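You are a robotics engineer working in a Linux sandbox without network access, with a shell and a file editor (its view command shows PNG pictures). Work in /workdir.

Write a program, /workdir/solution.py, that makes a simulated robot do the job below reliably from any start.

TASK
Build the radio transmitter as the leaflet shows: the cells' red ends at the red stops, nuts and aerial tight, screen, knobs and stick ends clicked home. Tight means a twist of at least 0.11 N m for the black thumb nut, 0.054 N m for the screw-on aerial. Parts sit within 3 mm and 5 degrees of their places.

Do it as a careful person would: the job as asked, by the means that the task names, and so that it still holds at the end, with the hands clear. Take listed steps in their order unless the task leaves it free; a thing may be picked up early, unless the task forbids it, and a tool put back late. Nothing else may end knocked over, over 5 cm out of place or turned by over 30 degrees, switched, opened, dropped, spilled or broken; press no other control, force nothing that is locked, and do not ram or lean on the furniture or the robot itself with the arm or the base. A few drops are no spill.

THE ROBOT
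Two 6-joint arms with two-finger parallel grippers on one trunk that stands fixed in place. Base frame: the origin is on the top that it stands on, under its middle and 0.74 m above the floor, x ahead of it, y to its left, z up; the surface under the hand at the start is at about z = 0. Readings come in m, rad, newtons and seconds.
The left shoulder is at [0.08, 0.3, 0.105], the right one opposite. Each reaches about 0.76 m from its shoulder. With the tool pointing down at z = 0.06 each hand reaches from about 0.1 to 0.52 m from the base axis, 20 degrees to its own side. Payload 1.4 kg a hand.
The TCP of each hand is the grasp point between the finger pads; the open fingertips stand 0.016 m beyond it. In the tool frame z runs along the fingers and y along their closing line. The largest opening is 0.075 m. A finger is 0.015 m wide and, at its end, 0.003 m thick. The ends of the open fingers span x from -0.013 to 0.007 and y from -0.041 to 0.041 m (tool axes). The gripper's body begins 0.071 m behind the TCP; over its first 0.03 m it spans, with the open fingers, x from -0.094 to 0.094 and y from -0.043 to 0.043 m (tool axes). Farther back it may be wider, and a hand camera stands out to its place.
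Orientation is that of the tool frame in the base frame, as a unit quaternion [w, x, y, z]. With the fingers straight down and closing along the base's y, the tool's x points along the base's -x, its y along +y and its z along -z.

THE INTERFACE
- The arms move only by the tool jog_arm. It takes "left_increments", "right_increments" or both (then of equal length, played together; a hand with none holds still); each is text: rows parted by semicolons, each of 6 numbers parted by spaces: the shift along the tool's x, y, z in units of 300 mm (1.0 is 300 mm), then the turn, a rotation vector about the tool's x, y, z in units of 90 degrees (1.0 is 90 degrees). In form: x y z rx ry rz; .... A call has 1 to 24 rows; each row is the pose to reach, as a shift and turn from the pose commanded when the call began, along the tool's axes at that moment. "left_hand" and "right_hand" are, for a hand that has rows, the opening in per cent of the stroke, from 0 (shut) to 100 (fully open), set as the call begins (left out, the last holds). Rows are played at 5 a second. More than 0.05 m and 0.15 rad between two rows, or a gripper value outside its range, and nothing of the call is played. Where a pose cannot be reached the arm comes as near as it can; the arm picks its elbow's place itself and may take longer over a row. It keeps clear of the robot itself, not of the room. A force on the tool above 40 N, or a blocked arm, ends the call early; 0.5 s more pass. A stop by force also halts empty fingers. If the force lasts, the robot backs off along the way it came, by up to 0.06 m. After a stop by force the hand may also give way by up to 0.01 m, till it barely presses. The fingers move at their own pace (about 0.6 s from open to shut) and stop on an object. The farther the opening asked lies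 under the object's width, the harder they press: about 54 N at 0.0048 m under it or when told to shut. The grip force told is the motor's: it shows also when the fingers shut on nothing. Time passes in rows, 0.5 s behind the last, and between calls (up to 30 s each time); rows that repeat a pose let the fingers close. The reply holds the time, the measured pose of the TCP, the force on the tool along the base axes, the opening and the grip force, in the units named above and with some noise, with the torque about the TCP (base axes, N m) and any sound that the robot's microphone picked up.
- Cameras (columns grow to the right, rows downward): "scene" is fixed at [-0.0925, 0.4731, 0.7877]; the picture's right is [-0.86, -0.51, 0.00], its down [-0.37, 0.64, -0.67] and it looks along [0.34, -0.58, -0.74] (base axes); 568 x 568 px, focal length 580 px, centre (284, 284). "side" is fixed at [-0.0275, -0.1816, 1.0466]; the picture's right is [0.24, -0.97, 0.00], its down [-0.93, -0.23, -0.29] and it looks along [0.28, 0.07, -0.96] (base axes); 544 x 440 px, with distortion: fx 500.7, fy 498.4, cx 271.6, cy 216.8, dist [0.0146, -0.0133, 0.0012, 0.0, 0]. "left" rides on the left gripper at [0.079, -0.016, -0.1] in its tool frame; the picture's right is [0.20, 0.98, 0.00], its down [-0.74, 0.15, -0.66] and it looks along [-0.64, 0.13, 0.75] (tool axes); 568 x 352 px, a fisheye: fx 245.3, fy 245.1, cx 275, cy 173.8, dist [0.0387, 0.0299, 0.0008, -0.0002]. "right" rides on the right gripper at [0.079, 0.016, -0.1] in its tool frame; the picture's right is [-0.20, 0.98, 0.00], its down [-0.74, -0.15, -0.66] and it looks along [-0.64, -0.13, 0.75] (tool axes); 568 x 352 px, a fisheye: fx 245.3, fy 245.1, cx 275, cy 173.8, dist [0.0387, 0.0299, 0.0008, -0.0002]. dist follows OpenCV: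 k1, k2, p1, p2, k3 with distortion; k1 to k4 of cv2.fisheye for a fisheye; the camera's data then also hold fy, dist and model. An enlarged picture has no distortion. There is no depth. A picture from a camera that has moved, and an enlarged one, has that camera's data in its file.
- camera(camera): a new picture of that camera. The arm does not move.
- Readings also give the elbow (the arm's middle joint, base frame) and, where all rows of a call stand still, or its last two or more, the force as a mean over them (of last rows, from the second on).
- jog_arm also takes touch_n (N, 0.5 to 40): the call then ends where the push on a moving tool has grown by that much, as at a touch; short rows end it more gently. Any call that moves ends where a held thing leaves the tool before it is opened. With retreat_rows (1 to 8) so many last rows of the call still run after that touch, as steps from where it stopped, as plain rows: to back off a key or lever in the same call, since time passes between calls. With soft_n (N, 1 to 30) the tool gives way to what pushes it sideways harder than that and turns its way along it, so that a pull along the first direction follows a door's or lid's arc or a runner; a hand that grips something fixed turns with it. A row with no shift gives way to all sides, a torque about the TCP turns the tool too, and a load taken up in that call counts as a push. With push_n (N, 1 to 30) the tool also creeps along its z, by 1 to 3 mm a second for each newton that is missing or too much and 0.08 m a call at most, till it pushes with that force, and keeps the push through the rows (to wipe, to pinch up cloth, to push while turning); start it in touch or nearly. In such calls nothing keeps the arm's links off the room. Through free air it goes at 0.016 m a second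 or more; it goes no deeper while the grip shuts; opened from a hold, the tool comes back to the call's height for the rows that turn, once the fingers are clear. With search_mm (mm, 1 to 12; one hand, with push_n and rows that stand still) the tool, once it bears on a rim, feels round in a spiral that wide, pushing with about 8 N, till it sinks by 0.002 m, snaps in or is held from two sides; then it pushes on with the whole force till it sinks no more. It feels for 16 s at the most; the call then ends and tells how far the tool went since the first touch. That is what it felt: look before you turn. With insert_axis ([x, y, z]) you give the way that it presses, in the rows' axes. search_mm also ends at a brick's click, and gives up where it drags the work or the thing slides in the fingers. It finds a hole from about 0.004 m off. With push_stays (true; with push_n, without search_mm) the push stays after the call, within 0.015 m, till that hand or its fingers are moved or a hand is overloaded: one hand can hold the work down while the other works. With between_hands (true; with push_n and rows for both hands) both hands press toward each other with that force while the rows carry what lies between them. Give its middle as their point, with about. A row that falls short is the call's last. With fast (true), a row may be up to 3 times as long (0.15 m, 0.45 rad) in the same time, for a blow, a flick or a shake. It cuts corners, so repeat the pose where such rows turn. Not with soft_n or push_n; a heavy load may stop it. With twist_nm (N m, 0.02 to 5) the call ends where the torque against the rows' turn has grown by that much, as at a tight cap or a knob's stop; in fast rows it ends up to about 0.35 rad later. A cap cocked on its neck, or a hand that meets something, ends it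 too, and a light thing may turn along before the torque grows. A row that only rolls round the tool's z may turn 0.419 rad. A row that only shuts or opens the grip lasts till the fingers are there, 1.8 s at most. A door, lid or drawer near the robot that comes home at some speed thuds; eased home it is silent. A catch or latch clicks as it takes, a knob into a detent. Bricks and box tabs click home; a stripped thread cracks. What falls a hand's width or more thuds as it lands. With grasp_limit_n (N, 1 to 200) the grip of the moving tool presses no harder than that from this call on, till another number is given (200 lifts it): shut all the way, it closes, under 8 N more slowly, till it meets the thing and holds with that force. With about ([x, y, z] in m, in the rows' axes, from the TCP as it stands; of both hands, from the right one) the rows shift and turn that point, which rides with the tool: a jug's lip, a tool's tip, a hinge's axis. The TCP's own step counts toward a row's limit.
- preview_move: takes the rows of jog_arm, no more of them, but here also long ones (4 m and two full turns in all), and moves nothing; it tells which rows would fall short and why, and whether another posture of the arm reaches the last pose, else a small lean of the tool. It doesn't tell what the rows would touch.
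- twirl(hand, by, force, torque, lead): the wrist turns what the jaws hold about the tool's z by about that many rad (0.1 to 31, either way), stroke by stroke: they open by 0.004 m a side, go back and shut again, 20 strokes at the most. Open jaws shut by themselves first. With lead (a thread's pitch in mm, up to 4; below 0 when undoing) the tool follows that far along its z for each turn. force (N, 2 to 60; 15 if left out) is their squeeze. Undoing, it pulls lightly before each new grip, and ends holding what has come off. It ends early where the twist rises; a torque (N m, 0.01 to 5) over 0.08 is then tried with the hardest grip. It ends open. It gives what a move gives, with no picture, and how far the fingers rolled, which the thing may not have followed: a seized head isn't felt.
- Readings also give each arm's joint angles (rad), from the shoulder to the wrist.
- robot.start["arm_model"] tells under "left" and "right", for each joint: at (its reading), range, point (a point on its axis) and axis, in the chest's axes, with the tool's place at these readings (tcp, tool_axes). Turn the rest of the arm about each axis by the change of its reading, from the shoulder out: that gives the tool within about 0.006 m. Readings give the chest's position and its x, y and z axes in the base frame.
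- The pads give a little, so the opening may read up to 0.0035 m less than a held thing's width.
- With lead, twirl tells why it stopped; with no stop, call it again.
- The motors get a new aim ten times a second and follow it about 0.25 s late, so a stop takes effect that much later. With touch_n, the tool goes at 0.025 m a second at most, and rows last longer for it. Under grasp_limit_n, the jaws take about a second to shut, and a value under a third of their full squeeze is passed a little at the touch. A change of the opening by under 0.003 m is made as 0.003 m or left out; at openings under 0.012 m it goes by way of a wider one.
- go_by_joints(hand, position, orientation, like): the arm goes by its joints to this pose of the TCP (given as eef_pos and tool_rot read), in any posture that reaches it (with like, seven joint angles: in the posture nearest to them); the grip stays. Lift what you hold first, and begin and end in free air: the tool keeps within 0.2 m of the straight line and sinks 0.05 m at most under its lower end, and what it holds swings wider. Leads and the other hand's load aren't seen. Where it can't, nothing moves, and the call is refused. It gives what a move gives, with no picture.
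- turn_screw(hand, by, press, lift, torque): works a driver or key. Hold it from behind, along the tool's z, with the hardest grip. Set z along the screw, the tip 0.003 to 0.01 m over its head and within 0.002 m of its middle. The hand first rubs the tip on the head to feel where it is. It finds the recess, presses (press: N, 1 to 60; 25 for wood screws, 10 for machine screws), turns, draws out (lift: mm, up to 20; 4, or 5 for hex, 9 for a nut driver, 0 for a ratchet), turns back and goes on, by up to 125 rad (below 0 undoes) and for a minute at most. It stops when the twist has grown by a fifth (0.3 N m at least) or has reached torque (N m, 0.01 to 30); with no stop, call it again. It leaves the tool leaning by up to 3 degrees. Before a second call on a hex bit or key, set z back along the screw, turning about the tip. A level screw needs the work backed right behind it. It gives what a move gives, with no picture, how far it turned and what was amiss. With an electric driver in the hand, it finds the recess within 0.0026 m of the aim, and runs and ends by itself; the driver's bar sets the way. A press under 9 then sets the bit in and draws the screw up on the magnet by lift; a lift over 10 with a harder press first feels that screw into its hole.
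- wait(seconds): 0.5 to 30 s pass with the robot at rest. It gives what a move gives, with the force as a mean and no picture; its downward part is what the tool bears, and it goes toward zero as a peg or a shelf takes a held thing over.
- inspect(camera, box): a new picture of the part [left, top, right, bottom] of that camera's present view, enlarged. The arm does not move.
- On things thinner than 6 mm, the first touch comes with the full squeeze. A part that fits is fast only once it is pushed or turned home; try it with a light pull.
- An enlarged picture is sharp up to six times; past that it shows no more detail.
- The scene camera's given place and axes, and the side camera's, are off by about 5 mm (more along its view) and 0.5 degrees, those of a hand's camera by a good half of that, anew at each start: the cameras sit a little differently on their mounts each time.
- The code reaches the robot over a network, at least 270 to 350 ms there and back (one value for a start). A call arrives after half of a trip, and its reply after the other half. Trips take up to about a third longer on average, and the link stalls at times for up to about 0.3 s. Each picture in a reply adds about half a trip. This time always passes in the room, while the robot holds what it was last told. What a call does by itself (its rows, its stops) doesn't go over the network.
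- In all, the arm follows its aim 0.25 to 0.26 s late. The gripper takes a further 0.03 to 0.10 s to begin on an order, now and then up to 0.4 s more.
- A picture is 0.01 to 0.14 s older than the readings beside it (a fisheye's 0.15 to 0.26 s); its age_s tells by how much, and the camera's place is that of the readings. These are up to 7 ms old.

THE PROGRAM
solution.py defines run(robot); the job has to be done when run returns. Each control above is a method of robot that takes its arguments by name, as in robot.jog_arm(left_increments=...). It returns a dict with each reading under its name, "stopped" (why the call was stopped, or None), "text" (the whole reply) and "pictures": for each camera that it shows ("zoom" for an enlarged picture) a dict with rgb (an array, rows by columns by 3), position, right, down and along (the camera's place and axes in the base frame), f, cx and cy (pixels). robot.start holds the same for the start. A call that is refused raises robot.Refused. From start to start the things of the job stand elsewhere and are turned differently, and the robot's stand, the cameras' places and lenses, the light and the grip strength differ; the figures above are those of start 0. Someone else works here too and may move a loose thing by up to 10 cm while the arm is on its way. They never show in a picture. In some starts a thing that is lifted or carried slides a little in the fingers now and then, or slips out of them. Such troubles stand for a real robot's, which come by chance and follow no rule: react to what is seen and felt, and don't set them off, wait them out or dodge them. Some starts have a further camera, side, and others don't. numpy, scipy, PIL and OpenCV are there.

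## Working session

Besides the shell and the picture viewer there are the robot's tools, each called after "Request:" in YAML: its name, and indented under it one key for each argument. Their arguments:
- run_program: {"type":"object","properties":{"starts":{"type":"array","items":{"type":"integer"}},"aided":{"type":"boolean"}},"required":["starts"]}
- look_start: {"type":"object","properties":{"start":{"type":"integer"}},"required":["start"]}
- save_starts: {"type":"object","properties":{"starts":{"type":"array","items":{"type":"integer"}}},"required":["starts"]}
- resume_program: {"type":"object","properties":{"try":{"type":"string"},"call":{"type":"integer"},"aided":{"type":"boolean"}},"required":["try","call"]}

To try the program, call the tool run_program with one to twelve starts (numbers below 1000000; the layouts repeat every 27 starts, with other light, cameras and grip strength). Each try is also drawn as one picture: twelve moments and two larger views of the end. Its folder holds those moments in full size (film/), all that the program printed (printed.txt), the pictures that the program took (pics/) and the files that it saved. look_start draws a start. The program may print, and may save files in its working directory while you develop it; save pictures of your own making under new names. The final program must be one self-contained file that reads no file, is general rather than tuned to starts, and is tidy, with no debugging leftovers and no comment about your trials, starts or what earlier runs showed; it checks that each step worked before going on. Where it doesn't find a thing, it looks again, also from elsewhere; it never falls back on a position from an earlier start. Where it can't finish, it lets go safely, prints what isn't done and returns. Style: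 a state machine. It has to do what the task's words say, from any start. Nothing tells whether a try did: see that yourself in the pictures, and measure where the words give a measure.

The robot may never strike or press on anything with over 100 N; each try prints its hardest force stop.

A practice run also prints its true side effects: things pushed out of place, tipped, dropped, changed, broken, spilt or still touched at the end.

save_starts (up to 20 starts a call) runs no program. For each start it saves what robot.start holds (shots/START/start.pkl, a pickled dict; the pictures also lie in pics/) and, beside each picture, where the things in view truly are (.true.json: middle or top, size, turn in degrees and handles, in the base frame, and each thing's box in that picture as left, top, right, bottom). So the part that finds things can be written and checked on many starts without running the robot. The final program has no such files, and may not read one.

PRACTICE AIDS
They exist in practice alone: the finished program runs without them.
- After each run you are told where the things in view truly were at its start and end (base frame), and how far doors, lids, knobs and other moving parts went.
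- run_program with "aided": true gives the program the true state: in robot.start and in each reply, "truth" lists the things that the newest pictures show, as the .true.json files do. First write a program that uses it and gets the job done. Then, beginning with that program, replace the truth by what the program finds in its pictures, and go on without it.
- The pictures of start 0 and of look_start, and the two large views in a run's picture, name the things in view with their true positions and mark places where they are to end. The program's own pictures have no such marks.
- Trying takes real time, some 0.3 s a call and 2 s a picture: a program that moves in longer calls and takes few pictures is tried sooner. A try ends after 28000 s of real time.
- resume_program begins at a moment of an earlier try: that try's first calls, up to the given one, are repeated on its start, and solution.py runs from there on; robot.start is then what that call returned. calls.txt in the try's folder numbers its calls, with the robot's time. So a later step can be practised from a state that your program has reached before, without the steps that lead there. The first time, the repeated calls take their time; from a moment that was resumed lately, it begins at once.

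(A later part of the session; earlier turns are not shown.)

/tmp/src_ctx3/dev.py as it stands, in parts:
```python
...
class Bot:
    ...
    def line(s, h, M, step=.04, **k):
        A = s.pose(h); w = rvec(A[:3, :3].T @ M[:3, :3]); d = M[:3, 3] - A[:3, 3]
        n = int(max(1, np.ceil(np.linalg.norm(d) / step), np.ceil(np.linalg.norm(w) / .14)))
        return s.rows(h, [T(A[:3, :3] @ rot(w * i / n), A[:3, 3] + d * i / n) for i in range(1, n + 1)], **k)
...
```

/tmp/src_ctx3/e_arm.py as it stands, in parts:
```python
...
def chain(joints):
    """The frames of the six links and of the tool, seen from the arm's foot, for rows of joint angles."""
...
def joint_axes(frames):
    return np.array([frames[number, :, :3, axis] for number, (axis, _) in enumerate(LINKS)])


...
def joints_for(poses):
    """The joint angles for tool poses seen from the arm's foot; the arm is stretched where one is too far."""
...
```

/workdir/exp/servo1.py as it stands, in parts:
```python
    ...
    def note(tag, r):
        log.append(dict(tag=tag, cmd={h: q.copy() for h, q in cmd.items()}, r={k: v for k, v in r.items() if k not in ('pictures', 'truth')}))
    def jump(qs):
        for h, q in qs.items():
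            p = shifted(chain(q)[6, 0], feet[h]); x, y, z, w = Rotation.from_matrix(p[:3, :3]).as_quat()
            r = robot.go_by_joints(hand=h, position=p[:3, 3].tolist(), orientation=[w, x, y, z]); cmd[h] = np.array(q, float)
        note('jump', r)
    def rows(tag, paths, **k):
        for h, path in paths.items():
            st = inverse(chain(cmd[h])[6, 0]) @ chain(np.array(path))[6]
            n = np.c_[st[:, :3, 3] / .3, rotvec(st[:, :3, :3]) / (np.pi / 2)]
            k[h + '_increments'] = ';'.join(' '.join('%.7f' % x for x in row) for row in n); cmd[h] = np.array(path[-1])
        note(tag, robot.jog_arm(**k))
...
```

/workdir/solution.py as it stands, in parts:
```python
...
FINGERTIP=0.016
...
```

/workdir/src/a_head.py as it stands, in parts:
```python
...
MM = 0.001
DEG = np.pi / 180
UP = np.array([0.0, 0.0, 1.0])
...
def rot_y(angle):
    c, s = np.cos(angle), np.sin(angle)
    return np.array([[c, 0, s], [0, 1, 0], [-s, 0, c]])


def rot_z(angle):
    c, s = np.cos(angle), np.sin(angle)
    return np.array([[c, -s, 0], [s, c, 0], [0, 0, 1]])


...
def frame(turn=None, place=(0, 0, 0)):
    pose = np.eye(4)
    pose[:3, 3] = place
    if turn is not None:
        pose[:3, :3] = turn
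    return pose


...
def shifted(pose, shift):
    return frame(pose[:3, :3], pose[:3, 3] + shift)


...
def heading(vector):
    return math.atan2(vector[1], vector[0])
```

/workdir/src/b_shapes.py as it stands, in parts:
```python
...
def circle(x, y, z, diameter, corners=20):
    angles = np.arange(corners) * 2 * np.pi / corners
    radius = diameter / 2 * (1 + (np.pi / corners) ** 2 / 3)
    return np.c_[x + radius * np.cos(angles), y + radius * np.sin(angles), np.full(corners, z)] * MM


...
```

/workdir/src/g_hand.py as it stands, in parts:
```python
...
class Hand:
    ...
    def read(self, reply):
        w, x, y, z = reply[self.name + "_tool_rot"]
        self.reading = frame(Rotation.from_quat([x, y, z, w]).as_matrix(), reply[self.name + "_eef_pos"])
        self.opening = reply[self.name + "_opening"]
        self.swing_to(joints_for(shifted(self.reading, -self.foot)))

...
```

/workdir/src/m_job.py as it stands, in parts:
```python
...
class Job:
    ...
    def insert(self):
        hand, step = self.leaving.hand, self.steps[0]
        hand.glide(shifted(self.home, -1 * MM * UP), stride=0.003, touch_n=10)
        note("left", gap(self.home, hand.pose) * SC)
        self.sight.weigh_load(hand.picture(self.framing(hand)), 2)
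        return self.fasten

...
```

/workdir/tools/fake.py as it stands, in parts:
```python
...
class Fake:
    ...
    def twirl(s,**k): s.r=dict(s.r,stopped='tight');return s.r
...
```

```bash
cd /workdir; cat > tools/servo_show.py <<'EOF'
import pickle, sys, numpy as np
exec(open('src/a_head.py').read()); FINGERTIP=.016; exec(open('src/e_arm.py').read())
np.set_printoptions(precision=2, suppress=True, linewidth=220)
feet = dict(left=np.array([.06, .3, .105]), right=np.array([.06, -.3, .105]))
def pose(r, h):
    w, x, y, z = r[h + '_tool_rot']; return frame(Rotation.from_quat([x, y, z, w]).as_matrix(), np.array(r[h + '_eef_pos']) - feet[h])
def meas(r, h): return joints_for(pose(r, h))
if __name__ == '__main__':
    log = pickle.load(open(sys.argv[1], 'rb')); h = sys.argv[2]; a, b = map(int, sys.argv[3:5])
    q0 = log[0]['cmd'][h]
    for i, l in list(enumerate(log))[a:b]:
        q = meas(l['r'], h)
        print(i, l['tag'], 'c', np.degrees(l['cmd'][h] - q0), 'm', np.degrees(q - q0), 'tcp', (chain(l['cmd'][h])[6, 0][:3, 3] - pose(l['r'], h)[:3, 3]) * 1e3)
EOF
python - <<'EOF'
import pickle
l=pickle.load(open('/workdir/runs/009_start0/servo.pkl','rb'))
print(l[5]['r']['text'])
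EOF
python tools/servo_show.py runs/009_start0/servo.pkl left 0 58 | cut -c1-150
```

```text
time_s: 10.2
left_eef_pos: [0.395, 0.3002, 0.16]
left_tool_rot: [0.043, -0.002, 0.999, -0.001]
left_force: [3.7, -0.5, 2.8]
left_torque: [-0.01, -0.02, 0.04]
left_opening: 0.075
left_grip_force: 0.0
left_joint angles: [-0.002, 0.351, 0.0, 1.26, 1.445, 1.569, 0.002]
left_elbow: [0.171, 0.3, 0.3531]
right_eef_pos: [0.2632, -0.2327, 0.1495]
right_tool_rot: [0.058, 0.103, 0.993, -0.029]
right_force: [2.7, 1.2, 1.8]
right_torque: [0.03, -0.02, -0.02]
right_opening: 0.075
right_grip_force: 0.1
right_joint angles: [0.297, -0.147, 0.0, 1.85, 1.356, 1.667, 0.499]
right_elbow: [0.042, -0.3054, 0.3661]
left joints allow a turn about the tool's z of: [2.094, -2.094]
right joints allow a turn about the tool's z of: [1.571, -2.793]
chest position: [-0.0, 0.0001, 0.105]
chest axes: [[1.0, 0.0, 0.0], [0.0, 1.0, 0.0], [0.0, 0.0, 1.0]]
0 jump c [0. 0. 0. 0. 0. 0.] m [-0.    0.33  0.2  -0.22  0.1  -0.24] tcp [-0.55  0.5   2.7 ]
1 wait c [0. 0. 0. 0. 0. 0.] m [ 0.01  0.35  0.17 -0.21  0.11 -0.22] tcp [-0.65  0.4   2.7 ]
2 wait c [0. 0. 0. 0. 0. 0.] m [ 0.01  0.36  0.14 -0.18  0.11 -0.22] tcp [-0.65  0.4   2.6 ]
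3 wait c [0. 0. 0. 0. 0. 0.] m [ 0.01  0.36  0.14 -0.18  0.11 -0.22] tcp [-0.65  0.4   2.6 ]
4 ramp c [0.08 0.08 0.08 0.08 0.08 0.08] m [ 0.12  0.3   0.05 -0.14  0.12 -0.11] tcp [-1.28 -0.    1.18]
5 ramp c [0.16 0.16 0.16 0.16 0.16 0.16] m [ 0.11  0.12  0.42 -0.22  0.11 -0.13] tcp [-0.71  0.39  0.96]
6 ramp c [0.24 0.24 0.24 0.24 0.24 0.24] m [ 0.24  0.18  0.49 -0.01  0.24  0.  ] tcp [-0.14  0.19  0.74]
7 ramp c [0.32 0.32 0.32 0.32 0.32 0.32] m [0.24 0.18 0.46 0.02 0.24 0.  ] tcp [-0.67  0.48 -0.07]
8 ramp c [0.4 0.4 0.4 0.4 0.4 0.4] m [0.26 0.18 0.57 0.03 0.37 0.48] tcp [-0.81  0.67 -0.38]
9 ramp c [0.48 0.48 0.48 0.48 0.48 0.48] m [0.29 0.16 0.6  0.02 0.37 0.39] tcp [-1.24  0.86 -1.08]
10 ramp c [0.56 0.56 0.56 0.56 0.56 0.56] m [0.46 0.14 0.7  0.17 0.49 0.45] tcp [-0.78  0.44 -1.58]
11 ramp c [0.64 0.64 0.64 0.64 0.64 0.64] m [0.51 0.11 0.97 0.16 0.49 0.49] tcp [-0.42  0.43 -1.38]
12 ramp c [0.72 0.72 0.72 0.72 0.72 0.72] m [0.7  0.48 0.89 0.56 0.73 0.79] tcp [ 0.14  0.12 -0.57]
13 ramp c [0.8 0.8 0.8 0.8 0.8 0.8] m [0.64 0.53 0.9  0.61 0.61 0.74] tcp [-0.2   0.4  -0.96]
14 ramp c [0.88 0.88 0.88 0.88 0.88 0.88] m [0.77 0.51 0.93 0.61 0.73 0.87] tcp [-0.64  0.18 -1.65]
15 ramp c [0.96 0.96 0.96 0.96 0.96 0.96] m [1.02 0.67 1.34 0.62 1.07 0.88] tcp [0.11 0.06 0.07]
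16 ramp c [1.04 1.04 1.04 1.04 1.04 1.04] m [1.02 0.68 1.31 0.64 1.07 0.88] tcp [-0.44  0.34 -0.71]
17 ramp c [1.12 1.12 1.12 1.12 1.12 1.12] m [1.14 0.67 1.5  0.58 1.08 1.01] tcp [-0.59 -0.18 -0.69]
18 ramp c [1.04 1.04 1.04 1.04 1.04 1.04] m [1.14 0.89 1.32 0.77 1.07 1.01] tcp [-0.04 -0.46  0.39]
19 ramp c [0.96 0.96 0.96 0.96 0.96 0.96] m [1.07 0.84 1.34 0.79 0.96 0.94] tcp [ 0.71 -0.64  0.87]
20 ramp c [0.88 0.88 0.88 0.88 0.88 0.88] m [0.91 0.89 1.06 0.67 0.84 0.9 ] tcp [-0.24 -0.32  0.85]
21 ramp c [0.8 0.8 0.8 0.8 0.8 0.8] m [0.96 0.79 1.23 0.61 0.85 0.94] tcp [ 0.7  -0.9   1.64]
22 ramp c [0.72 0.72 0.72 0.72 0.72 0.72] m [0.86 0.87 0.93 0.71 0.73 0.84] tcp [ 0.54 -0.88  1.63]
23 ramp c [0.64 0.64 0.64 0.64 0.64 0.64] m [0.78 0.78 0.8  0.7  0.73 0.77] tcp [ 0.68 -0.67  1.32]
24 ramp c [0.56 0.56 0.56 0.56 0.56 0.56] m [0.73 0.91 0.46 0.79 0.62 0.83] tcp [ 0.32 -1.06  1.42]
25 ramp c [0.48 0.48 0.48 0.48 0.48 0.48] m [0.69 0.95 0.23 0.87 0.61 0.78] tcp [ 0.36 -1.04  1.42]
26 ramp c [0.4 0.4 0.4 0.4 0.4 0.4] m [0.5  0.93 0.05 0.84 0.49 0.71] tcp [ 0.19 -0.53  1.32]
27 ramp c [0.32 0.32 0.32 0.32 0.32 0.32] m [ 0.35  0.84 -0.02  0.76  0.37  0.45] tcp [ 0.23 -0.12  1.33]
28 ramp c [0.24 0.24 0.24 0.24 0.24 0.24] m [0.38 0.59 0.05 0.36 0.25 0.26] tcp [-0.44 -0.81  1.14]
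29 ramp c [0.16 0.16 0.16 0.16 0.16 0.16] m [ 0.16  0.58 -0.    0.43  0.13  0.16] tcp [ 0.19 -0.11  1.56]
30 ramp c [0.08 0.08 0.08 0.08 0.08 0.08] m [ 0.15  0.61 -0.17  0.45  0.13  0.14] tcp [ 0.22 -0.3   1.78]
31 ramp c [0. 0. 0. 0. 0. 0.] m [ 0.18  0.53 -0.14  0.27  0.24  0.17] tcp [ 0.15 -0.5   2.3 ]
32 ramp c [-0.08 -0.08 -0.08 -0.08 -0.08 -0.08] m [-0.07  0.24 -0.15  0.11 -0.23  0.05] tcp [ 0.27 -0.6   1.42]
33 ramp c [-0.16 -0.16 -0.16 -0.16 -0.16 -0.16] m [-0.01  0.13 -0.04 -0.11 -0.11 -0.  ] tcp [ 0.29 -0.9   2.05]
34 ramp c [-0.24 -0.24 -0.24 -0.24 -0.24 -0.24] m [-0.06  0.21 -0.37  0.02 -0.12  0.06] tcp [ 0.21 -0.9   1.89]
35 ramp c [-0.32 -0.32 -0.32 -0.32 -0.32 -0.32] m [-0.21  0.26 -0.44  0.04 -0.24 -0.08] tcp [ 0.53 -0.6   2.62]
36 ramp c [-0.4 -0.4 -0.4 -0.4 -0.4 -0.4] m [-0.14 -0.21 -0.26 -0.48 -0.12 -0.02] tcp [-0.05 -1.    1.66]
37 ramp c [-0.48 -0.48 -0.48 -0.48 -0.48 -0.48] m [-0.26 -0.01 -0.71 -0.22 -0.13 -0.03] tcp [-0.13 -0.61  1.6 ]
38 ramp c [-0.56 -0.56 -0.56 -0.56 -0.56 -0.56] m [-0.36 -0.22 -0.7  -0.25 -0.38 -0.34] tcp [ 0.48 -0.82  1.25]
39 ramp c [-0.64 -0.64 -0.64 -0.64 -0.64 -0.64] m [-0.45 -0.12 -0.81 -0.24 -0.4  -0.54] tcp [ 0.59 -0.53  2.1 ]
40 ramp c [-0.72 -0.72 -0.72 -0.72 -0.72 -0.72] m [-0.43 -0.43 -0.81 -0.62 -0.4  -0.52] tcp [-0.2  -0.93  1.25]
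41 ramp c [-0.8 -0.8 -0.8 -0.8 -0.8 -0.8] m [-0.51 -0.43 -0.81 -0.62 -0.41 -0.6 ] tcp [ 0.31 -0.75  2.01]
42 ramp c [-0.88 -0.88 -0.88 -0.88 -0.88 -0.88] m [-0.76 -0.37 -1.16 -0.56 -0.78 -0.71] tcp [-0.09 -0.56  1.67]
43 ramp c [-0.96 -0.96 -0.96 -0.96 -0.96 -0.96] m [-0.79 -0.42 -1.26 -0.63 -0.78 -0.62] tcp [-0.18 -0.77  1.74]
44 ramp c [-0.88 -0.88 -0.88 -0.88 -0.88 -0.88] m [-0.78 -0.49 -1.17 -0.76 -0.79 -0.72] tcp [-0.89 -0.46  0.97]
45 ramp c [-0.8 -0.8 -0.8 -0.8 -0.8 -0.8] m [-0.78 -0.44 -1.23 -0.64 -0.79 -0.72] tcp [-1.09 -0.15  0.21]
46 ramp c [-0.72 -0.72 -0.72 -0.72 -0.72 -0.72] m [-0.78 -0.52 -0.93 -0.74 -0.67 -0.62] tcp [-1.    0.47  0.25]
47 ramp c [-0.64 -0.64 -0.64 -0.64 -0.64 -0.64] m [-0.67 -0.67 -0.65 -0.76 -0.78 -0.74] tcp [-0.51 -0.13 -0.2 ]
48 ramp c [-0.56 -0.56 -0.56 -0.56 -0.56 -0.56] m [-0.51 -0.54 -0.83 -0.26 -0.53 -0.71] tcp [ 0.38 -0.12 -1.05]
49 ramp c [-0.48 -0.48 -0.48 -0.48 -0.48 -0.48] m [-0.58 -0.64 -0.68 -0.42 -0.66 -0.77] tcp [-0.23  0.29 -1.7 ]
50 ramp c [-0.4 -0.4 -0.4 -0.4 -0.4 -0.4] m [-0.43 -0.5  -0.67 -0.35 -0.53 -0.75] tcp [-0.55  0.1  -1.64]
51 ramp c [-0.32 -0.32 -0.32 -0.32 -0.32 -0.32] m [-0.41 -0.53 -0.24 -0.52 -0.38 -0.27] tcp [-0.37  0.3  -0.78]
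52 ramp c [-0.24 -0.24 -0.24 -0.24 -0.24 -0.24] m [-0.33 -0.49 -0.23 -0.45 -0.38 -0.31] tcp [-0.59  0.2  -1.31]
53 ramp c [-0.16 -0.16 -0.16 -0.16 -0.16 -0.16] m [-0.29 -0.4  -0.22 -0.31 -0.37 -0.27] tcp [-0.61  0.2  -1.55]
54 ramp c [-0.08 -0.08 -0.08 -0.08 -0.08 -0.08] m [-0.24 -0.4   0.15 -0.34 -0.26 -0.34] tcp [-0.03  0.6  -0.78]
55 ramp c [0. 0. 0. 0. 0. 0.] m [-0.14 -0.27  0.01 -0.11 -0.25 -0.24] tcp [-0.15  0.3  -1.4 ]
56 ramp c [0.08 0.08 0.08 0.08 0.08 0.08] m [-0.02 -0.3   0.08 -0.14 -0.24 -0.24] tcp [-0.58 -0.1  -2.02]
57 ramp c [0.16 0.16 0.16 0.16 0.16 0.16] m [ 0.08 -0.05  0.12  0.14 -0.01 -0.26] tcp [-0.01  0.29 -1.34]
```

```bash
cd /workdir; cat > /tmp/a.py <<'EOF'
import sys; sys.path.insert(0,'tools')
from servo_show import *
log = pickle.load(open('runs/009_start0/servo.pkl','rb')); h='left'
def J(r,h):
    j=np.array(r[h+'_joint angles']); return np.array([j[0],j[1],j[3],j[4],j[5]-np.pi/2,j[6]])
for i in list(range(56,80))+list(range(118,140)):
    l,p=log[i],log[i-1]
    print(i,l['tag'].ljust(4),'dc',np.degrees(l['cmd'][h]-p['cmd'][h]),'dm',np.degrees(J(l['r'],h)-J(p['r'],h)),'e',np.degrees(l['cmd'][h]-J(l['r'],h)),'tcp',(chain(l['cmd'][h])[6, 0][:3, 3] - pose(l['r'], h)[:3, 3]) * 1e3)
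EOF
python /tmp/a.py
```

```text
56 ramp dc [0.08 0.08 0.08 0.08 0.08 0.08] dm [-0.11  0.    0.    0.    0.   -0.11] e [ 0.08  0.31  0.02  0.25 -0.22 -0.09] tcp [-0.58 -0.1  -2.02]
57 ramp dc [0.08 0.08 0.08 0.08 0.08 0.08] dm [-0.11  0.17  0.    0.4  -0.29  0.  ] e [ 0.27  0.22  0.1  -0.07  0.15 -0.01] tcp [-0.01  0.29 -1.34]
58 rand dc [ 0.09  0.21  0.08 -0.33  0.23  0.11] dm [ 0.    0.23  0.   -0.23  0.    0.  ] e [ 0.36  0.19  0.19 -0.17  0.37  0.1 ] tcp [ 0.49  0.13 -1.83]
59 hold dc [0. 0. 0. 0. 0. 0.] dm [0. 0. 0. 0. 0. 0.] e [ 0.36  0.19  0.19 -0.17  0.37  0.1 ] tcp [ 0.49  0.33 -1.93]
60 rand dc [-0.18 -0.04 -0.12  0.15  0.01 -0.07] dm [ 0.11  0.06 -0.06  0.11  0.    0.  ] e [ 0.06  0.1   0.12 -0.13  0.38  0.03] tcp [ 0.33 -0.53 -1.17]
61 rand dc [-0.68 -0.47 -0.04 -0.11  0.05  0.05] dm [ 0.4  -0.06  0.   -0.11 -0.29 -0.29] e [-1.02 -0.32  0.08 -0.12  0.72  0.37] tcp [-0.18 -1.92  1.46]
62 wait dc [0. 0. 0. 0. 0. 0.] dm [ 0.    0.    0.    0.    0.   -0.06] e [-1.02 -0.32  0.08 -0.12  0.72  0.42] tcp [-0.18 -1.92  1.36]
63 rand dc [-0.13 -0.41  0.04  0.03 -0.31 -0.17] dm [ 0.17 -0.34  0.   -0.06  0.29  0.06] e [-1.32 -0.39  0.12 -0.04  0.13  0.2 ] tcp [-0.76 -0.9   1.77]
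64 rand dc [ 0.15  0.22  0.08 -0.2   0.18 -0.13] dm [ 0.    0.11  0.    0.   -0.4  -0.06] e [-1.17 -0.28  0.2  -0.24  0.72  0.13] tcp [-0.22 -0.27  0.36]
65 hold dc [0. 0. 0. 0. 0. 0.] dm [ 0.   -0.11  0.    0.    0.11  0.06] e [-1.17 -0.16  0.2  -0.24  0.6   0.07] tcp [-0.22 -0.37  0.26]
66 rand dc [ 0.01  0.07 -0.25 -0.28  0.05 -0.12] dm [-0.06  0.    0.   -0.4   0.    0.23] e [-1.1  -0.1  -0.05 -0.12  0.65 -0.27] tcp [ 0.44 -0.54  0.66]
67 rand dc [-0.2   0.19  0.06  0.22 -0.09 -0.37] dm [0.17 0.   0.   0.   0.   0.06] e [-1.47  0.09  0.02  0.11  0.56 -0.7 ] tcp [-0.65 -0.76 -0.35]
68 wait dc [0. 0. 0. 0. 0. 0.] dm [0. 0. 0. 0. 0. 0.] e [-1.47  0.09  0.02  0.11  0.56 -0.7 ] tcp [-0.65 -0.76 -0.35]
69 rand dc [ 0.22  0.17 -0.16 -0.    0.11  0.12] dm [-0.11  0.    0.06 -0.11  0.    0.  ] e [-1.14  0.26 -0.2   0.22  0.68 -0.59] tcp [-0.03 -0.1  -0.16]
70 rand dc [-0.03  0.01 -0.36  0.08 -0.16  0.22] dm [-0.06  0.11 -0.17  0.17  0.    0.  ] e [-1.11  0.15 -0.38  0.13  0.51 -0.37] tcp [ 1.01 -0.18  0.33]
71 hold dc [0. 0. 0. 0. 0. 0.] dm [0. 0. 0. 0. 0. 0.] e [-1.11  0.15 -0.38  0.13  0.51 -0.37] tcp [ 1.01 -0.18  0.33]
72 rand dc [ 0.44 -0.03 -0.17  0.04 -0.05  0.21] dm [-0.34  0.23 -0.69  0.34  0.   -0.29] e [-0.33 -0.1   0.13 -0.18  0.46  0.13] tcp [ 0.02  0.81 -0.42]
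73 rand dc [ 0.38 -0.38 -0.62  0.15  0.64 -0.25] dm [-0.17 -0.23 -0.11 -0.23 -0.34  0.23] e [ 0.22 -0.25 -0.37  0.21  1.45 -0.35] tcp [0.36 0.33 2.83]
74 wait dc [0. 0. 0. 0. 0. 0.] dm [-0.11  0.    0.    0.    0.    0.  ] e [ 0.34 -0.25 -0.37  0.21  1.45 -0.35] tcp [ 0.16 -0.17  2.33]
75 rand dc [-0.1   0.07 -0.04 -0.21 -0.08 -0.24] dm [ 0.    0.   -0.23  0.    0.    0.  ] e [ 0.23 -0.18 -0.19 -0.    1.37 -0.59] tcp [ 0.48 -0.52  1.77]
76 rand dc [ 0.13 -0.11 -0.06  0.11  0.07 -0.29] dm [-0.06  0.   -0.17  0.11 -0.17  0.17] e [ 0.42 -0.29 -0.07 -0.01  1.61 -1.05] tcp [ 0.1  -0.09  1.52]
77 hold dc [0. 0. 0. 0. 0. 0.] dm [0. 0. 0. 0. 0. 0.] e [ 0.42 -0.29 -0.07 -0.01  1.61 -1.05] tcp [0.1  0.01 1.62]
78 rand dc [-0.29  0.04 -0.53 -0.    0.22 -0.06] dm [ 0.29  0.   -0.29 -0.11  0.11  0.63] e [-0.16 -0.25 -0.32  0.1   1.72 -1.74] tcp [ 0.64 -0.64  2.27]
79 rand dc [-0.15 -0.03 -0.02  0.03 -0.01  0.04] dm [ 0.06 -0.11  0.    0.    0.    0.06] e [-0.37 -0.17 -0.34  0.13  1.71 -1.75] tcp [ 0.53 -0.46  2.53]
118 big  dc [-0.24  1.36  6.54  0.    1.22  0.93] dm [ 0.29  1.49  6.3  -0.23 -1.2  -0.4 ] e [-0.69  0.15  0.34  0.07  5.86 -0.63] tcp [-1.22 -0.13 -2.32]
119 hold dc [0. 0. 0. 0. 0. 0.] dm [-0.11  0.    0.    0.    0.   -0.11] e [-0.57  0.15  0.34  0.07  5.86 -0.51] tcp [-1.12 -0.13 -2.32]
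120 big  dc [ 1.62 -0.29 -0.99 -0.93 -2.39 -2.45] dm [-1.26  0.11 -0.8  -0.46  2.12  1.89] e [ 2.31 -0.25  0.15 -0.4   1.35 -4.85] tcp [0.84 1.61 0.45]
121 hold dc [0. 0. 0. 0. 0. 0.] dm [0. 0. 0. 0. 0. 0.] e [ 2.31 -0.25  0.15 -0.4   1.35 -4.85] tcp [0.84 1.71 0.35]
122 big  dc [-2.77  1.01 -1.27  1.26  0.03  2.87] dm [ 2.29  0.57 -0.97  0.86  0.   -2.12] e [-2.76  0.19 -0.15  0.    1.38  0.14] tcp [ 0.54 -0.48 -0.66]
123 hold dc [0. 0. 0. 0. 0. 0.] dm [ 0.    0.    0.    0.    0.   -0.06] e [-2.76  0.19 -0.15  0.    1.38  0.2 ] tcp [ 0.54 -0.48 -0.86]
124 big  dc [ 2.41 -1.03  1.96 -2.08  0.43  0.37] dm [-2.12 -0.52  1.49 -1.89 -0.11 -0.69] e [ 1.77 -0.33  0.32 -0.19  1.92  1.26] tcp [-0.03  0.56  0.46]
125 hold dc [0. 0. 0. 0. 0. 0.] dm [0.   0.   0.   0.   0.   0.06] e [ 1.77 -0.33  0.32 -0.19  1.92  1.2 ] tcp [-0.03  0.46  0.46]
126 big  dc [-2.75 -2.69 -2.45  0.6  -1.83  0.05] dm [ 2.52 -2.29 -2.18  0.52  1.38 -0.17] e [-3.5  -0.73  0.05 -0.11 -1.28  1.42] tcp [-0.57 -0.08  3.65]
127 hold dc [0. 0. 0. 0. 0. 0.] dm [0. 0. 0. 0. 0. 0.] e [-3.5  -0.73  0.05 -0.11 -1.28  1.42] tcp [-0.57  0.02  3.55]
128 big  dc [1.8  3.57 0.4  1.58 0.59 0.63] dm [-1.6   2.52  0.4   1.2  -0.4  -0.63] e [-0.09  0.32  0.04  0.27 -0.29  2.67] tcp [-0.95  0.79 -2.32]
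129 hold dc [0. 0. 0. 0. 0. 0.] dm [0.   0.   0.   0.11 0.   0.11] e [-0.09  0.32  0.04  0.16 -0.29  2.56] tcp [-0.75  0.79 -2.32]
130 big  dc [-0.95 -2.98  2.31  0.67  1.06 -1.07] dm [ 0.69 -2.23  2.29  0.57 -0.86  0.63] e [-1.72 -0.42  0.06  0.26  1.64  0.86] tcp [-2.01 -1.56  1.78]
131 hold dc [0. 0. 0. 0. 0. 0.] dm [ 0.11 -0.06  0.   -0.11  0.    0.  ] e [-1.84 -0.36  0.06  0.37  1.64  0.86] tcp [-1.91 -1.46  1.68]
132 big  dc [ 0.29  1.89 -1.35  0.57 -0.74 -2.55] dm [-0.23  1.2  -0.69  0.63  0.17  2.46] e [-1.32  0.32 -0.6   0.31  0.72 -4.15] tcp [0.79 0.7  0.14]
133 hold dc [0. 0. 0. 0. 0. 0.] dm [0. 0. 0. 0. 0. 0.] e [-1.32  0.32 -0.6   0.31  0.72 -4.15] tcp [0.79 0.6  0.14]
134 big  dc [-1.54 -1.59  0.05 -1.77  0.61  1.85] dm [ 1.49 -0.63 -0.63 -1.03 -0.11 -1.32] e [-4.35 -0.64  0.08 -0.43  1.45 -0.98] tcp [ 1.   -0.52  2.74]
135 hold dc [0. 0. 0. 0. 0. 0.] dm [0. 0. 0. 0. 0. 0.] e [-4.35 -0.64  0.08 -0.43  1.45 -0.98] tcp [ 1.   -0.42  2.74]
136 big  dc [ 0.9   1.61 -3.54 -0.8  -1.23 -1.3 ] dm [-0.69  0.52 -3.09 -1.2   0.8   0.8 ] e [-2.76  0.46 -0.37 -0.03 -0.58 -3.09] tcp [ 1.96  1.69 -1.2 ]
137 hold dc [0. 0. 0. 0. 0. 0.] dm [-0.11  0.17 -0.17  0.    0.    0.  ] e [-2.65  0.28 -0.2  -0.03 -0.58 -3.09] tcp [ 1.16  1.49 -0.8 ]
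138 big  dc [0.25 0.73 5.97 0.89 0.77 3.94] dm [-0.29  0.63  5.56  0.63 -0.46 -3.55] e [-2.11  0.39  0.21  0.23  0.65  4.41] tcp [-1.28  0.29 -2.94]
139 hold dc [0. 0. 0. 0. 0. 0.] dm [0. 0. 0. 0. 0. 0.] e [-2.11  0.39  0.21  0.23  0.65  4.41] tcp [-1.28  0.29 -2.94]
```

```bash
cd /workdir; cat >> tools/servo_show.py <<'EOF'
def J(r, h):
    j = np.array(r[h + '_joint angles']); s = -1 if h == 'left' else 1
    return np.array([s * j[0], j[1], j[3], j[4], s * (j[5] - np.pi / 2), s * j[6]])
def scatter(panels, name, lim=None, size=300):
    ims = []
    for title, series in panels:
        im = np.full((size, size, 3), 255, np.uint8)
        L = lim or (max(np.abs(x).max() for x, y, c in series if len(x)), max(np.abs(y).max() for x, y, c in series if len(x)))
        cv2.line(im, (size // 2, 0), (size // 2, size), (200,) * 3); cv2.line(im, (0, size // 2), (size, size // 2), (200,) * 3)
        for x, y, c in series:
            for a, b in zip(x, y): cv2.circle(im, (int(size / 2 + a / L[0] * size / 2), int(size / 2 - b / L[1] * size / 2)), 2, c, -1)
        cv2.putText(im, '%s %.2g %.2g' % (title, *L), (3, 12), 0, .4, (0, 0, 0)); ims.append(cv2.copyMakeBorder(im, 1, 1, 1, 1, 0))
    while len(ims) % 6: ims.append(0 * ims[0])
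    cv2.imwrite(name, np.vstack([np.hstack(ims[i:i + 6]) for i in range(0, len(ims), 6)]))
EOF
cat > /tmp/a.py <<'EOF'
import sys; sys.path.insert(0,'tools')
from servo_show import *
P=[]
for s in (0,13):
  log = pickle.load(open(f'runs/009_start{s}/servo.pkl','rb'))
  for h in ('left','right'):
    C=np.degrees([l['cmd'][h] for l in log]); M=np.degrees([J(l['r'],h) for l in log]); T=np.array([l['tag'] for l in log])[1:]
    E=C-M; X=(C[1:]-M[:-1]); Y=E[1:]
    for j in range(6):
        P.append((f'{s}{h[0]} q{j}',[(X[T==t,j],Y[T==t,j],c) for t,c in (('ramp',(255,0,0)),('rand',(0,0,255)),('big',(0,160,0)))]))
    print(np.degrees(np.array([meas(l['r'],h)-J(l['r'],h) for l in log])).mean(0),np.degrees(np.array([meas(l['r'],h)-J(l['r'],h) for l in log])).std(0))
scatter(P,'view/s.png',(1.6,.8),250)
EOF
python /tmp/a.py
```

```text
[ 0.    0.   -0.04  0.04  0.01 -0.01] [0.04 0.07 0.09 0.08 0.06 0.06]
[ 0.01  0.01 -0.03  0.03  0.    0.01] [0.05 0.05 0.06 0.06 0.06 0.07]
[-0.01  0.01 -0.06  0.05  0.01 -0.  ] [0.04 0.06 0.09 0.07 0.06 0.06]
[ 0.01  0.01 -0.04  0.04 -0.01  0.01] [0.05 0.06 0.05 0.06 0.06 0.07]
```

View /workdir/view/s.png

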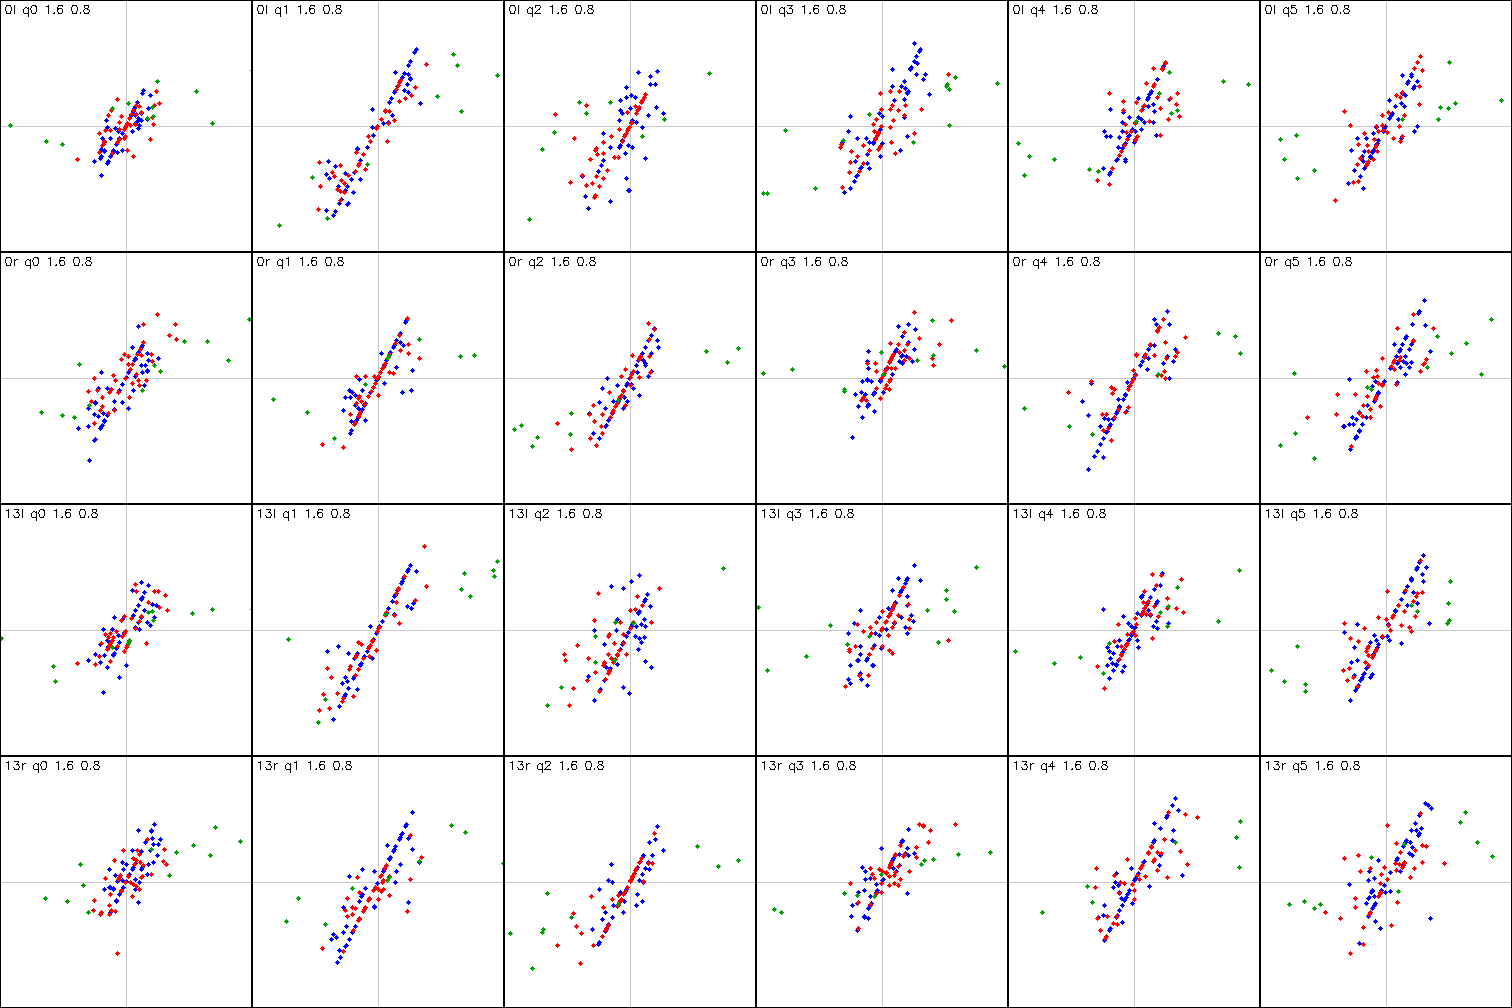

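```bash
cd /workdir; cat > /tmp/a.py <<'EOF'
import sys; sys.path.insert(0,'tools')
from servo_show import *
from scipy.optimize import least_squares
D=[]
for s in (0,13):
  log = pickle.load(open(f'runs/009_start{s}/servo.pkl','rb'))
  for h in ('left','right'):
    C=np.array([l['cmd'][h] for l in log]); M=np.array([meas(l['r'],h) for l in log]); T=np.array([l['tag'] for l in log])[1:]
    D.append((C,M,T))
def tcp(q): return chain(q)[6][:,:3,3]*1e3
def pred(p,C,M,kind):
    x=C[1:]-M[:-1]
    if kind=='delta': return M[:-1]+C[1:]-C[:-1]
    if kind=='abs': return C[1:]
    d=p[:6]*DEG
    if kind=='play': return C[1:]-np.clip(x,-d,d)
    if kind=='tanh': return C[1:]-d*np.tanh(x/d*p[6])
for kind in ('delta','abs','play','tanh'):
    def res(p): return np.concatenate([(tcp(pred(p,C,M,kind))-tcp(M[1:]))[np.isin(T,['ramp','rand','big'])].ravel() for C,M,T in D])
    p=least_squares(res,np.r_[[.2]*6,1]).x
    print(kind,p)
    for t in ('ramp','rand','big','hold'):
        print('  ',t,*[np.sqrt(((tcp(pred(p,C,M,kind))-tcp(M[1:]))[T==t]**2).mean(0)) for C,M,T in D])
EOF
python /tmp/a.py
```

```text
delta [0.2 0.2 0.2 0.2 0.2 0.2 1. ]
   ramp [0.47 0.34 0.63] [0.58 0.43 0.62] [0.6  0.51 0.72] [0.46 0.37 0.56]
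   rand [0.67 0.65 0.97] [0.71 0.63 0.73] [0.69 0.68 1.13] [0.78 0.6  0.78]
   big [1.31 1.74 3.46] [1.59 1.68 2.11] [1.56 1.88 2.9 ] [1.89 1.77 2.37]
   hold [0.19 0.32 0.12] [0.15 0.22 0.14] [0.11 0.39 0.17] [0.15 0.21 0.22]
abs [0.2 0.2 0.2 0.2 0.2 0.2 1. ]
   ramp [0.53 0.56 1.38] [0.91 0.58 1.15] [0.69 0.77 1.24] [0.89 0.48 1.21]
   rand [0.69 0.71 1.73] [0.84 0.59 0.84] [0.73 0.75 1.6 ] [0.66 0.49 0.98]
   big [1.06 1.17 2.11] [1.05 1.11 1.38] [1.05 1.26 1.85] [1.15 1.12 1.48]
   hold [0.84 0.89 1.91] [0.99 0.91 1.19] [0.84 0.93 1.64] [1.01 0.95 1.16]
play [0.14 0.3  0.19 0.15 0.18 0.21 1.  ]
   ramp [0.5  0.32 0.59] [0.47 0.44 0.54] [0.49 0.46 0.6 ] [0.42 0.33 0.51]
   rand [0.37 0.55 0.52] [0.37 0.43 0.43] [0.37 0.48 0.69] [0.37 0.39 0.49]
   big [0.57 0.5  0.74] [0.35 0.47 0.45] [0.47 0.52 0.57] [0.35 0.41 0.7 ]
   hold [0.53 0.32 0.77] [0.36 0.43 0.35] [0.4  0.31 0.49] [0.41 0.43 0.32]
tanh [0.16 0.36 0.23 0.17 0.21 0.25 0.8 ]
   ramp [0.41 0.29 0.5 ] [0.46 0.41 0.49] [0.47 0.44 0.53] [0.38 0.33 0.44]
   rand [0.32 0.49 0.47] [0.33 0.39 0.35] [0.34 0.44 0.61] [0.29 0.34 0.45]
   big [0.57 0.46 0.61] [0.38 0.44 0.53] [0.46 0.49 0.61] [0.36 0.35 0.7 ]
   hold [0.48 0.35 0.79] [0.39 0.43 0.42] [0.41 0.34 0.6 ] [0.44 0.45 0.39]
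```

```bash
cd /workdir; cat >> tools/servo_show.py <<'EOF'
def jac(q):
    f = chain(q); ax = joint_axes(f)[:, 0]; return np.c_[np.cross(ax, f[6, 0, :3, 3] - f[:6, 0, :3, 3]), ax]
def tau(r, h): return jac(meas(r, h)) @ np.r_[r[h + '_force'], r[h + '_torque']]
EOF
cat > /tmp/a.py <<'EOF'
import sys; sys.path.insert(0,'tools')
from servo_show import *
P=[]
for s in (0,13):
  log = pickle.load(open(f'runs/009_start{s}/servo.pkl','rb'))
  for h in ('left','right'):
    C=np.array([l['cmd'][h] for l in log]); M=np.array([J(l['r'],h) for l in log]); T=np.array([l['tag'] for l in log])
    W=np.array([tau(l['r'],h) for l in log]); E=C-M
    for j in range(6):
        P.append((f'{s}{h[0]} q{j}',[(np.degrees(E[T==t,j]),W[T==t,j],c) for t,c in (('ramp',(255,0,0)),('rand',(0,0,255)),('big',(0,160,0)),('hold',(0,0,0)),('wait',(0,200,200)))]))
    print([np.round(np.polyfit(E[:,j],W[:,j],1),2).tolist() for j in range(6)])
scatter(P[:12],'view/s.png',None,250)
EOF
python /tmp/a.py
```

```text
[[-10.35, 0.03], [-1.31, 0.12], [-22.79, 0.19], [1.23, 0.12], [-6.13, -0.02], [-2.2, 0.0]]
[[-8.52, -0.01], [-0.96, 0.0], [-30.23, -0.07], [11.41, -0.05], [-0.97, 0.0], [-3.21, 0.0]]
[[-14.21, -0.01], [-8.52, 0.05], [-73.99, -0.01], [-0.6, 0.03], [-2.03, 0.01], [-2.0, -0.0]]
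[[-13.52, -0.0], [-1.33, 0.03], [-33.47, -0.03], [9.43, -0.03], [-1.34, 0.01], [-2.15, 0.01]]
```

View /workdir/view/s.png

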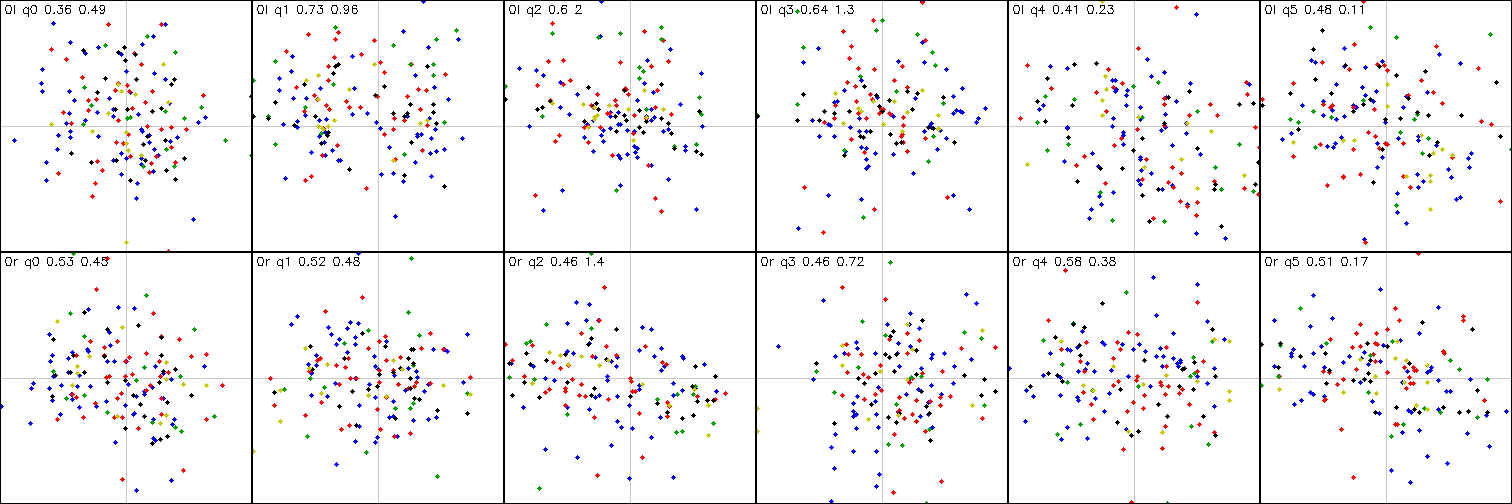

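```bash
cd /workdir; python - <<'EOF'
s=open('exp/servo1.py').read()
head=s[:s.index("    rng = ")]
body='''
    def P(x, y, z, lean=0): return joints_for(shifted(frame(rot_z(heading([x - .06, y - .3])) @ DOWN @ rot_y(lean * DEG), [x, y, z]), -feet['left']))
    def down(tag, dzs, **k):
        T = chain(cmd['left'])[6, 0]
        rows(tag, dict(left=[joints_for(shifted(T, -dz * MM * UP)) for dz in dzs]), **k)
    def fz(): return log[-1]['r']['left_force'][2]
    for x, y in ((.34, .33), (.2, .43)):
        jump(dict(left=P(x, y, .06))); down('shut', [0] * 4, left_hand=0)
        down('touch', np.arange(1, 21) * 3, touch_n=5); down('hold', [0, 0]); down('up', [-15, -30]); down('hold', [0, 0])
        z = log[-4]['r']['left_eef_pos'][2]
        jump(dict(left=P(x, y, .06))); down('near', [(60 - z * 1e3 - 3) * s for s in (.5, 1)])
        for i in range(16):
            down('press', [1.5, 1.5, 1.5])
            if fz() > 27: break
        q = cmd['left']
        for j in range(6):
            for sg in (1, -1):
                rows('j%d' % j, dict(left=[q + sg * np.eye(6)[j] * (.4 if j < 3 else 1.5) * DEG] * 3))
        rows('back', dict(left=[q] * 3))
        for i in range(5): down('ease', [-3, -3, -3])
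        jump(dict(left=P(x, y, .06))); down('near', [(60 - z * 1e3 - 1) * s for s in (.5, 1)])
        down('push', [0] * 12, push_n=25); down('hold', [0] * 3); note('wait', robot.wait(seconds=1)); down('up', [-15, -30]); down('hold', [0, 0])
        jump(dict(left=P(x, y, .06))); down('near', [(60 - z * 1e3 - 6) * s for s in (.5, 1)])
        down('touch', np.arange(1, 21) * 1, touch_n=20); down('hold', [0, 0]); down('up', [-15, -30]); down('hold', [0, 0])
    jump(dict(left=P(x, y, .08)))
    try:
        note('twirl', robot.twirl(hand='left', by=3, lead=1.0, torque=.16)); down('up', [-15, -30])
    except robot.Refused as e: print(e)
    pickle.dump(log, open('servo.pkl', 'wb'))
'''
open('exp/servo2.py','w').write(head+body)
EOF
cat src/a_head.py <(echo "FINGERTIP=0.016; DOWN = np.diag([-1.0, 1.0, -1.0])") src/e_arm.py exp/servo2.py > solution.py; python -m py_compile solution.py
```

```text
(no output)
```

Request:
run_program:
  starts: [0]
  aided: true

```text
start 0: the program ran to its end; ended at 178 s after 113 calls; force stops 0; side effects: none; picture: runs/010_start0/film.png
truly, at the start (base frame, m): transmitter back shell middle [0.172, 0.077, 0.026], turned -153.0 degrees; transmitter face shell middle [0.392, 0.077, 0.019], turned 92.0 degrees; main board middle [0.469, 0.205, 0.019], turned 176.0 degrees; radio module middle [0.347, -0.427, 0.023], turned 154.0 degrees; red stick gimbal middle [0.364, -0.088, 0.025], turned 10.0 degrees; toggle unit middle [0.17, -0.354, 0.026], turned 164.0 degrees; green round cell middle [0.152, -0.281, 0.009], turned 106.0 degrees; blue stick gimbal middle [0.249, 0.284, 0.025], turned -97.0 degrees; toggle unit middle [0.464, -0.289, 0.026], turned -157.0 degrees; green round cell middle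 [0.298, -0.179, 0.013], turned -95.0 degrees; display screen middle [0.35, -0.168, 0.01], turned -84.0 degrees; black thumb nut middle [0.323, -0.307, 0.009], turned -97.0 degrees; silver stick end middle [0.238, -0.37, 0.007], turned 10.0 degrees; yellow knob middle [0.468, -0.126, 0.008], turned 91.0 degrees; black thumb nut middle [0.26, -0.414, 0.009], turned -72.0 degrees; silver stick end middle [0.172, -0.527, 0.007], turned -44.0 degrees
truly, at the end (base frame, m): transmitter back shell middle [0.172, 0.077, 0.026], turned -153.0 degrees; transmitter face shell middle [0.392, 0.077, 0.019], turned 92.0 degrees; main board middle [0.469, 0.205, 0.019], turned 176.0 degrees; radio module middle [0.347, -0.427, 0.023], turned 154.0 degrees; red stick gimbal middle [0.364, -0.088, 0.025], turned 10.0 degrees; toggle unit middle [0.17, -0.354, 0.026], turned 164.0 degrees; green round cell middle [0.152, -0.281, 0.009], turned 106.0 degrees; blue stick gimbal middle [0.249, 0.284, 0.025], turned -97.0 degrees; toggle unit middle [0.464, -0.289, 0.026], turned -157.0 degrees; green round cell middle [0.298, -0.179, 0.013], turned -95.0 degrees; display screen middle [0.35, -0.168, 0.01], turned -84.0 degrees; black thumb nut middle [0.323, -0.307, 0.009], turned -97.0 degrees; silver stick end middle [0.238, -0.37, 0.007], turned 10.0 degrees; yellow knob middle [0.468, -0.126, 0.008], turned 91.0 degrees; black thumb nut middle [0.26, -0.414, 0.009], turned -72.0 degrees; silver stick end middle [0.172, -0.527, 0.007], turned -44.0 degrees
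```

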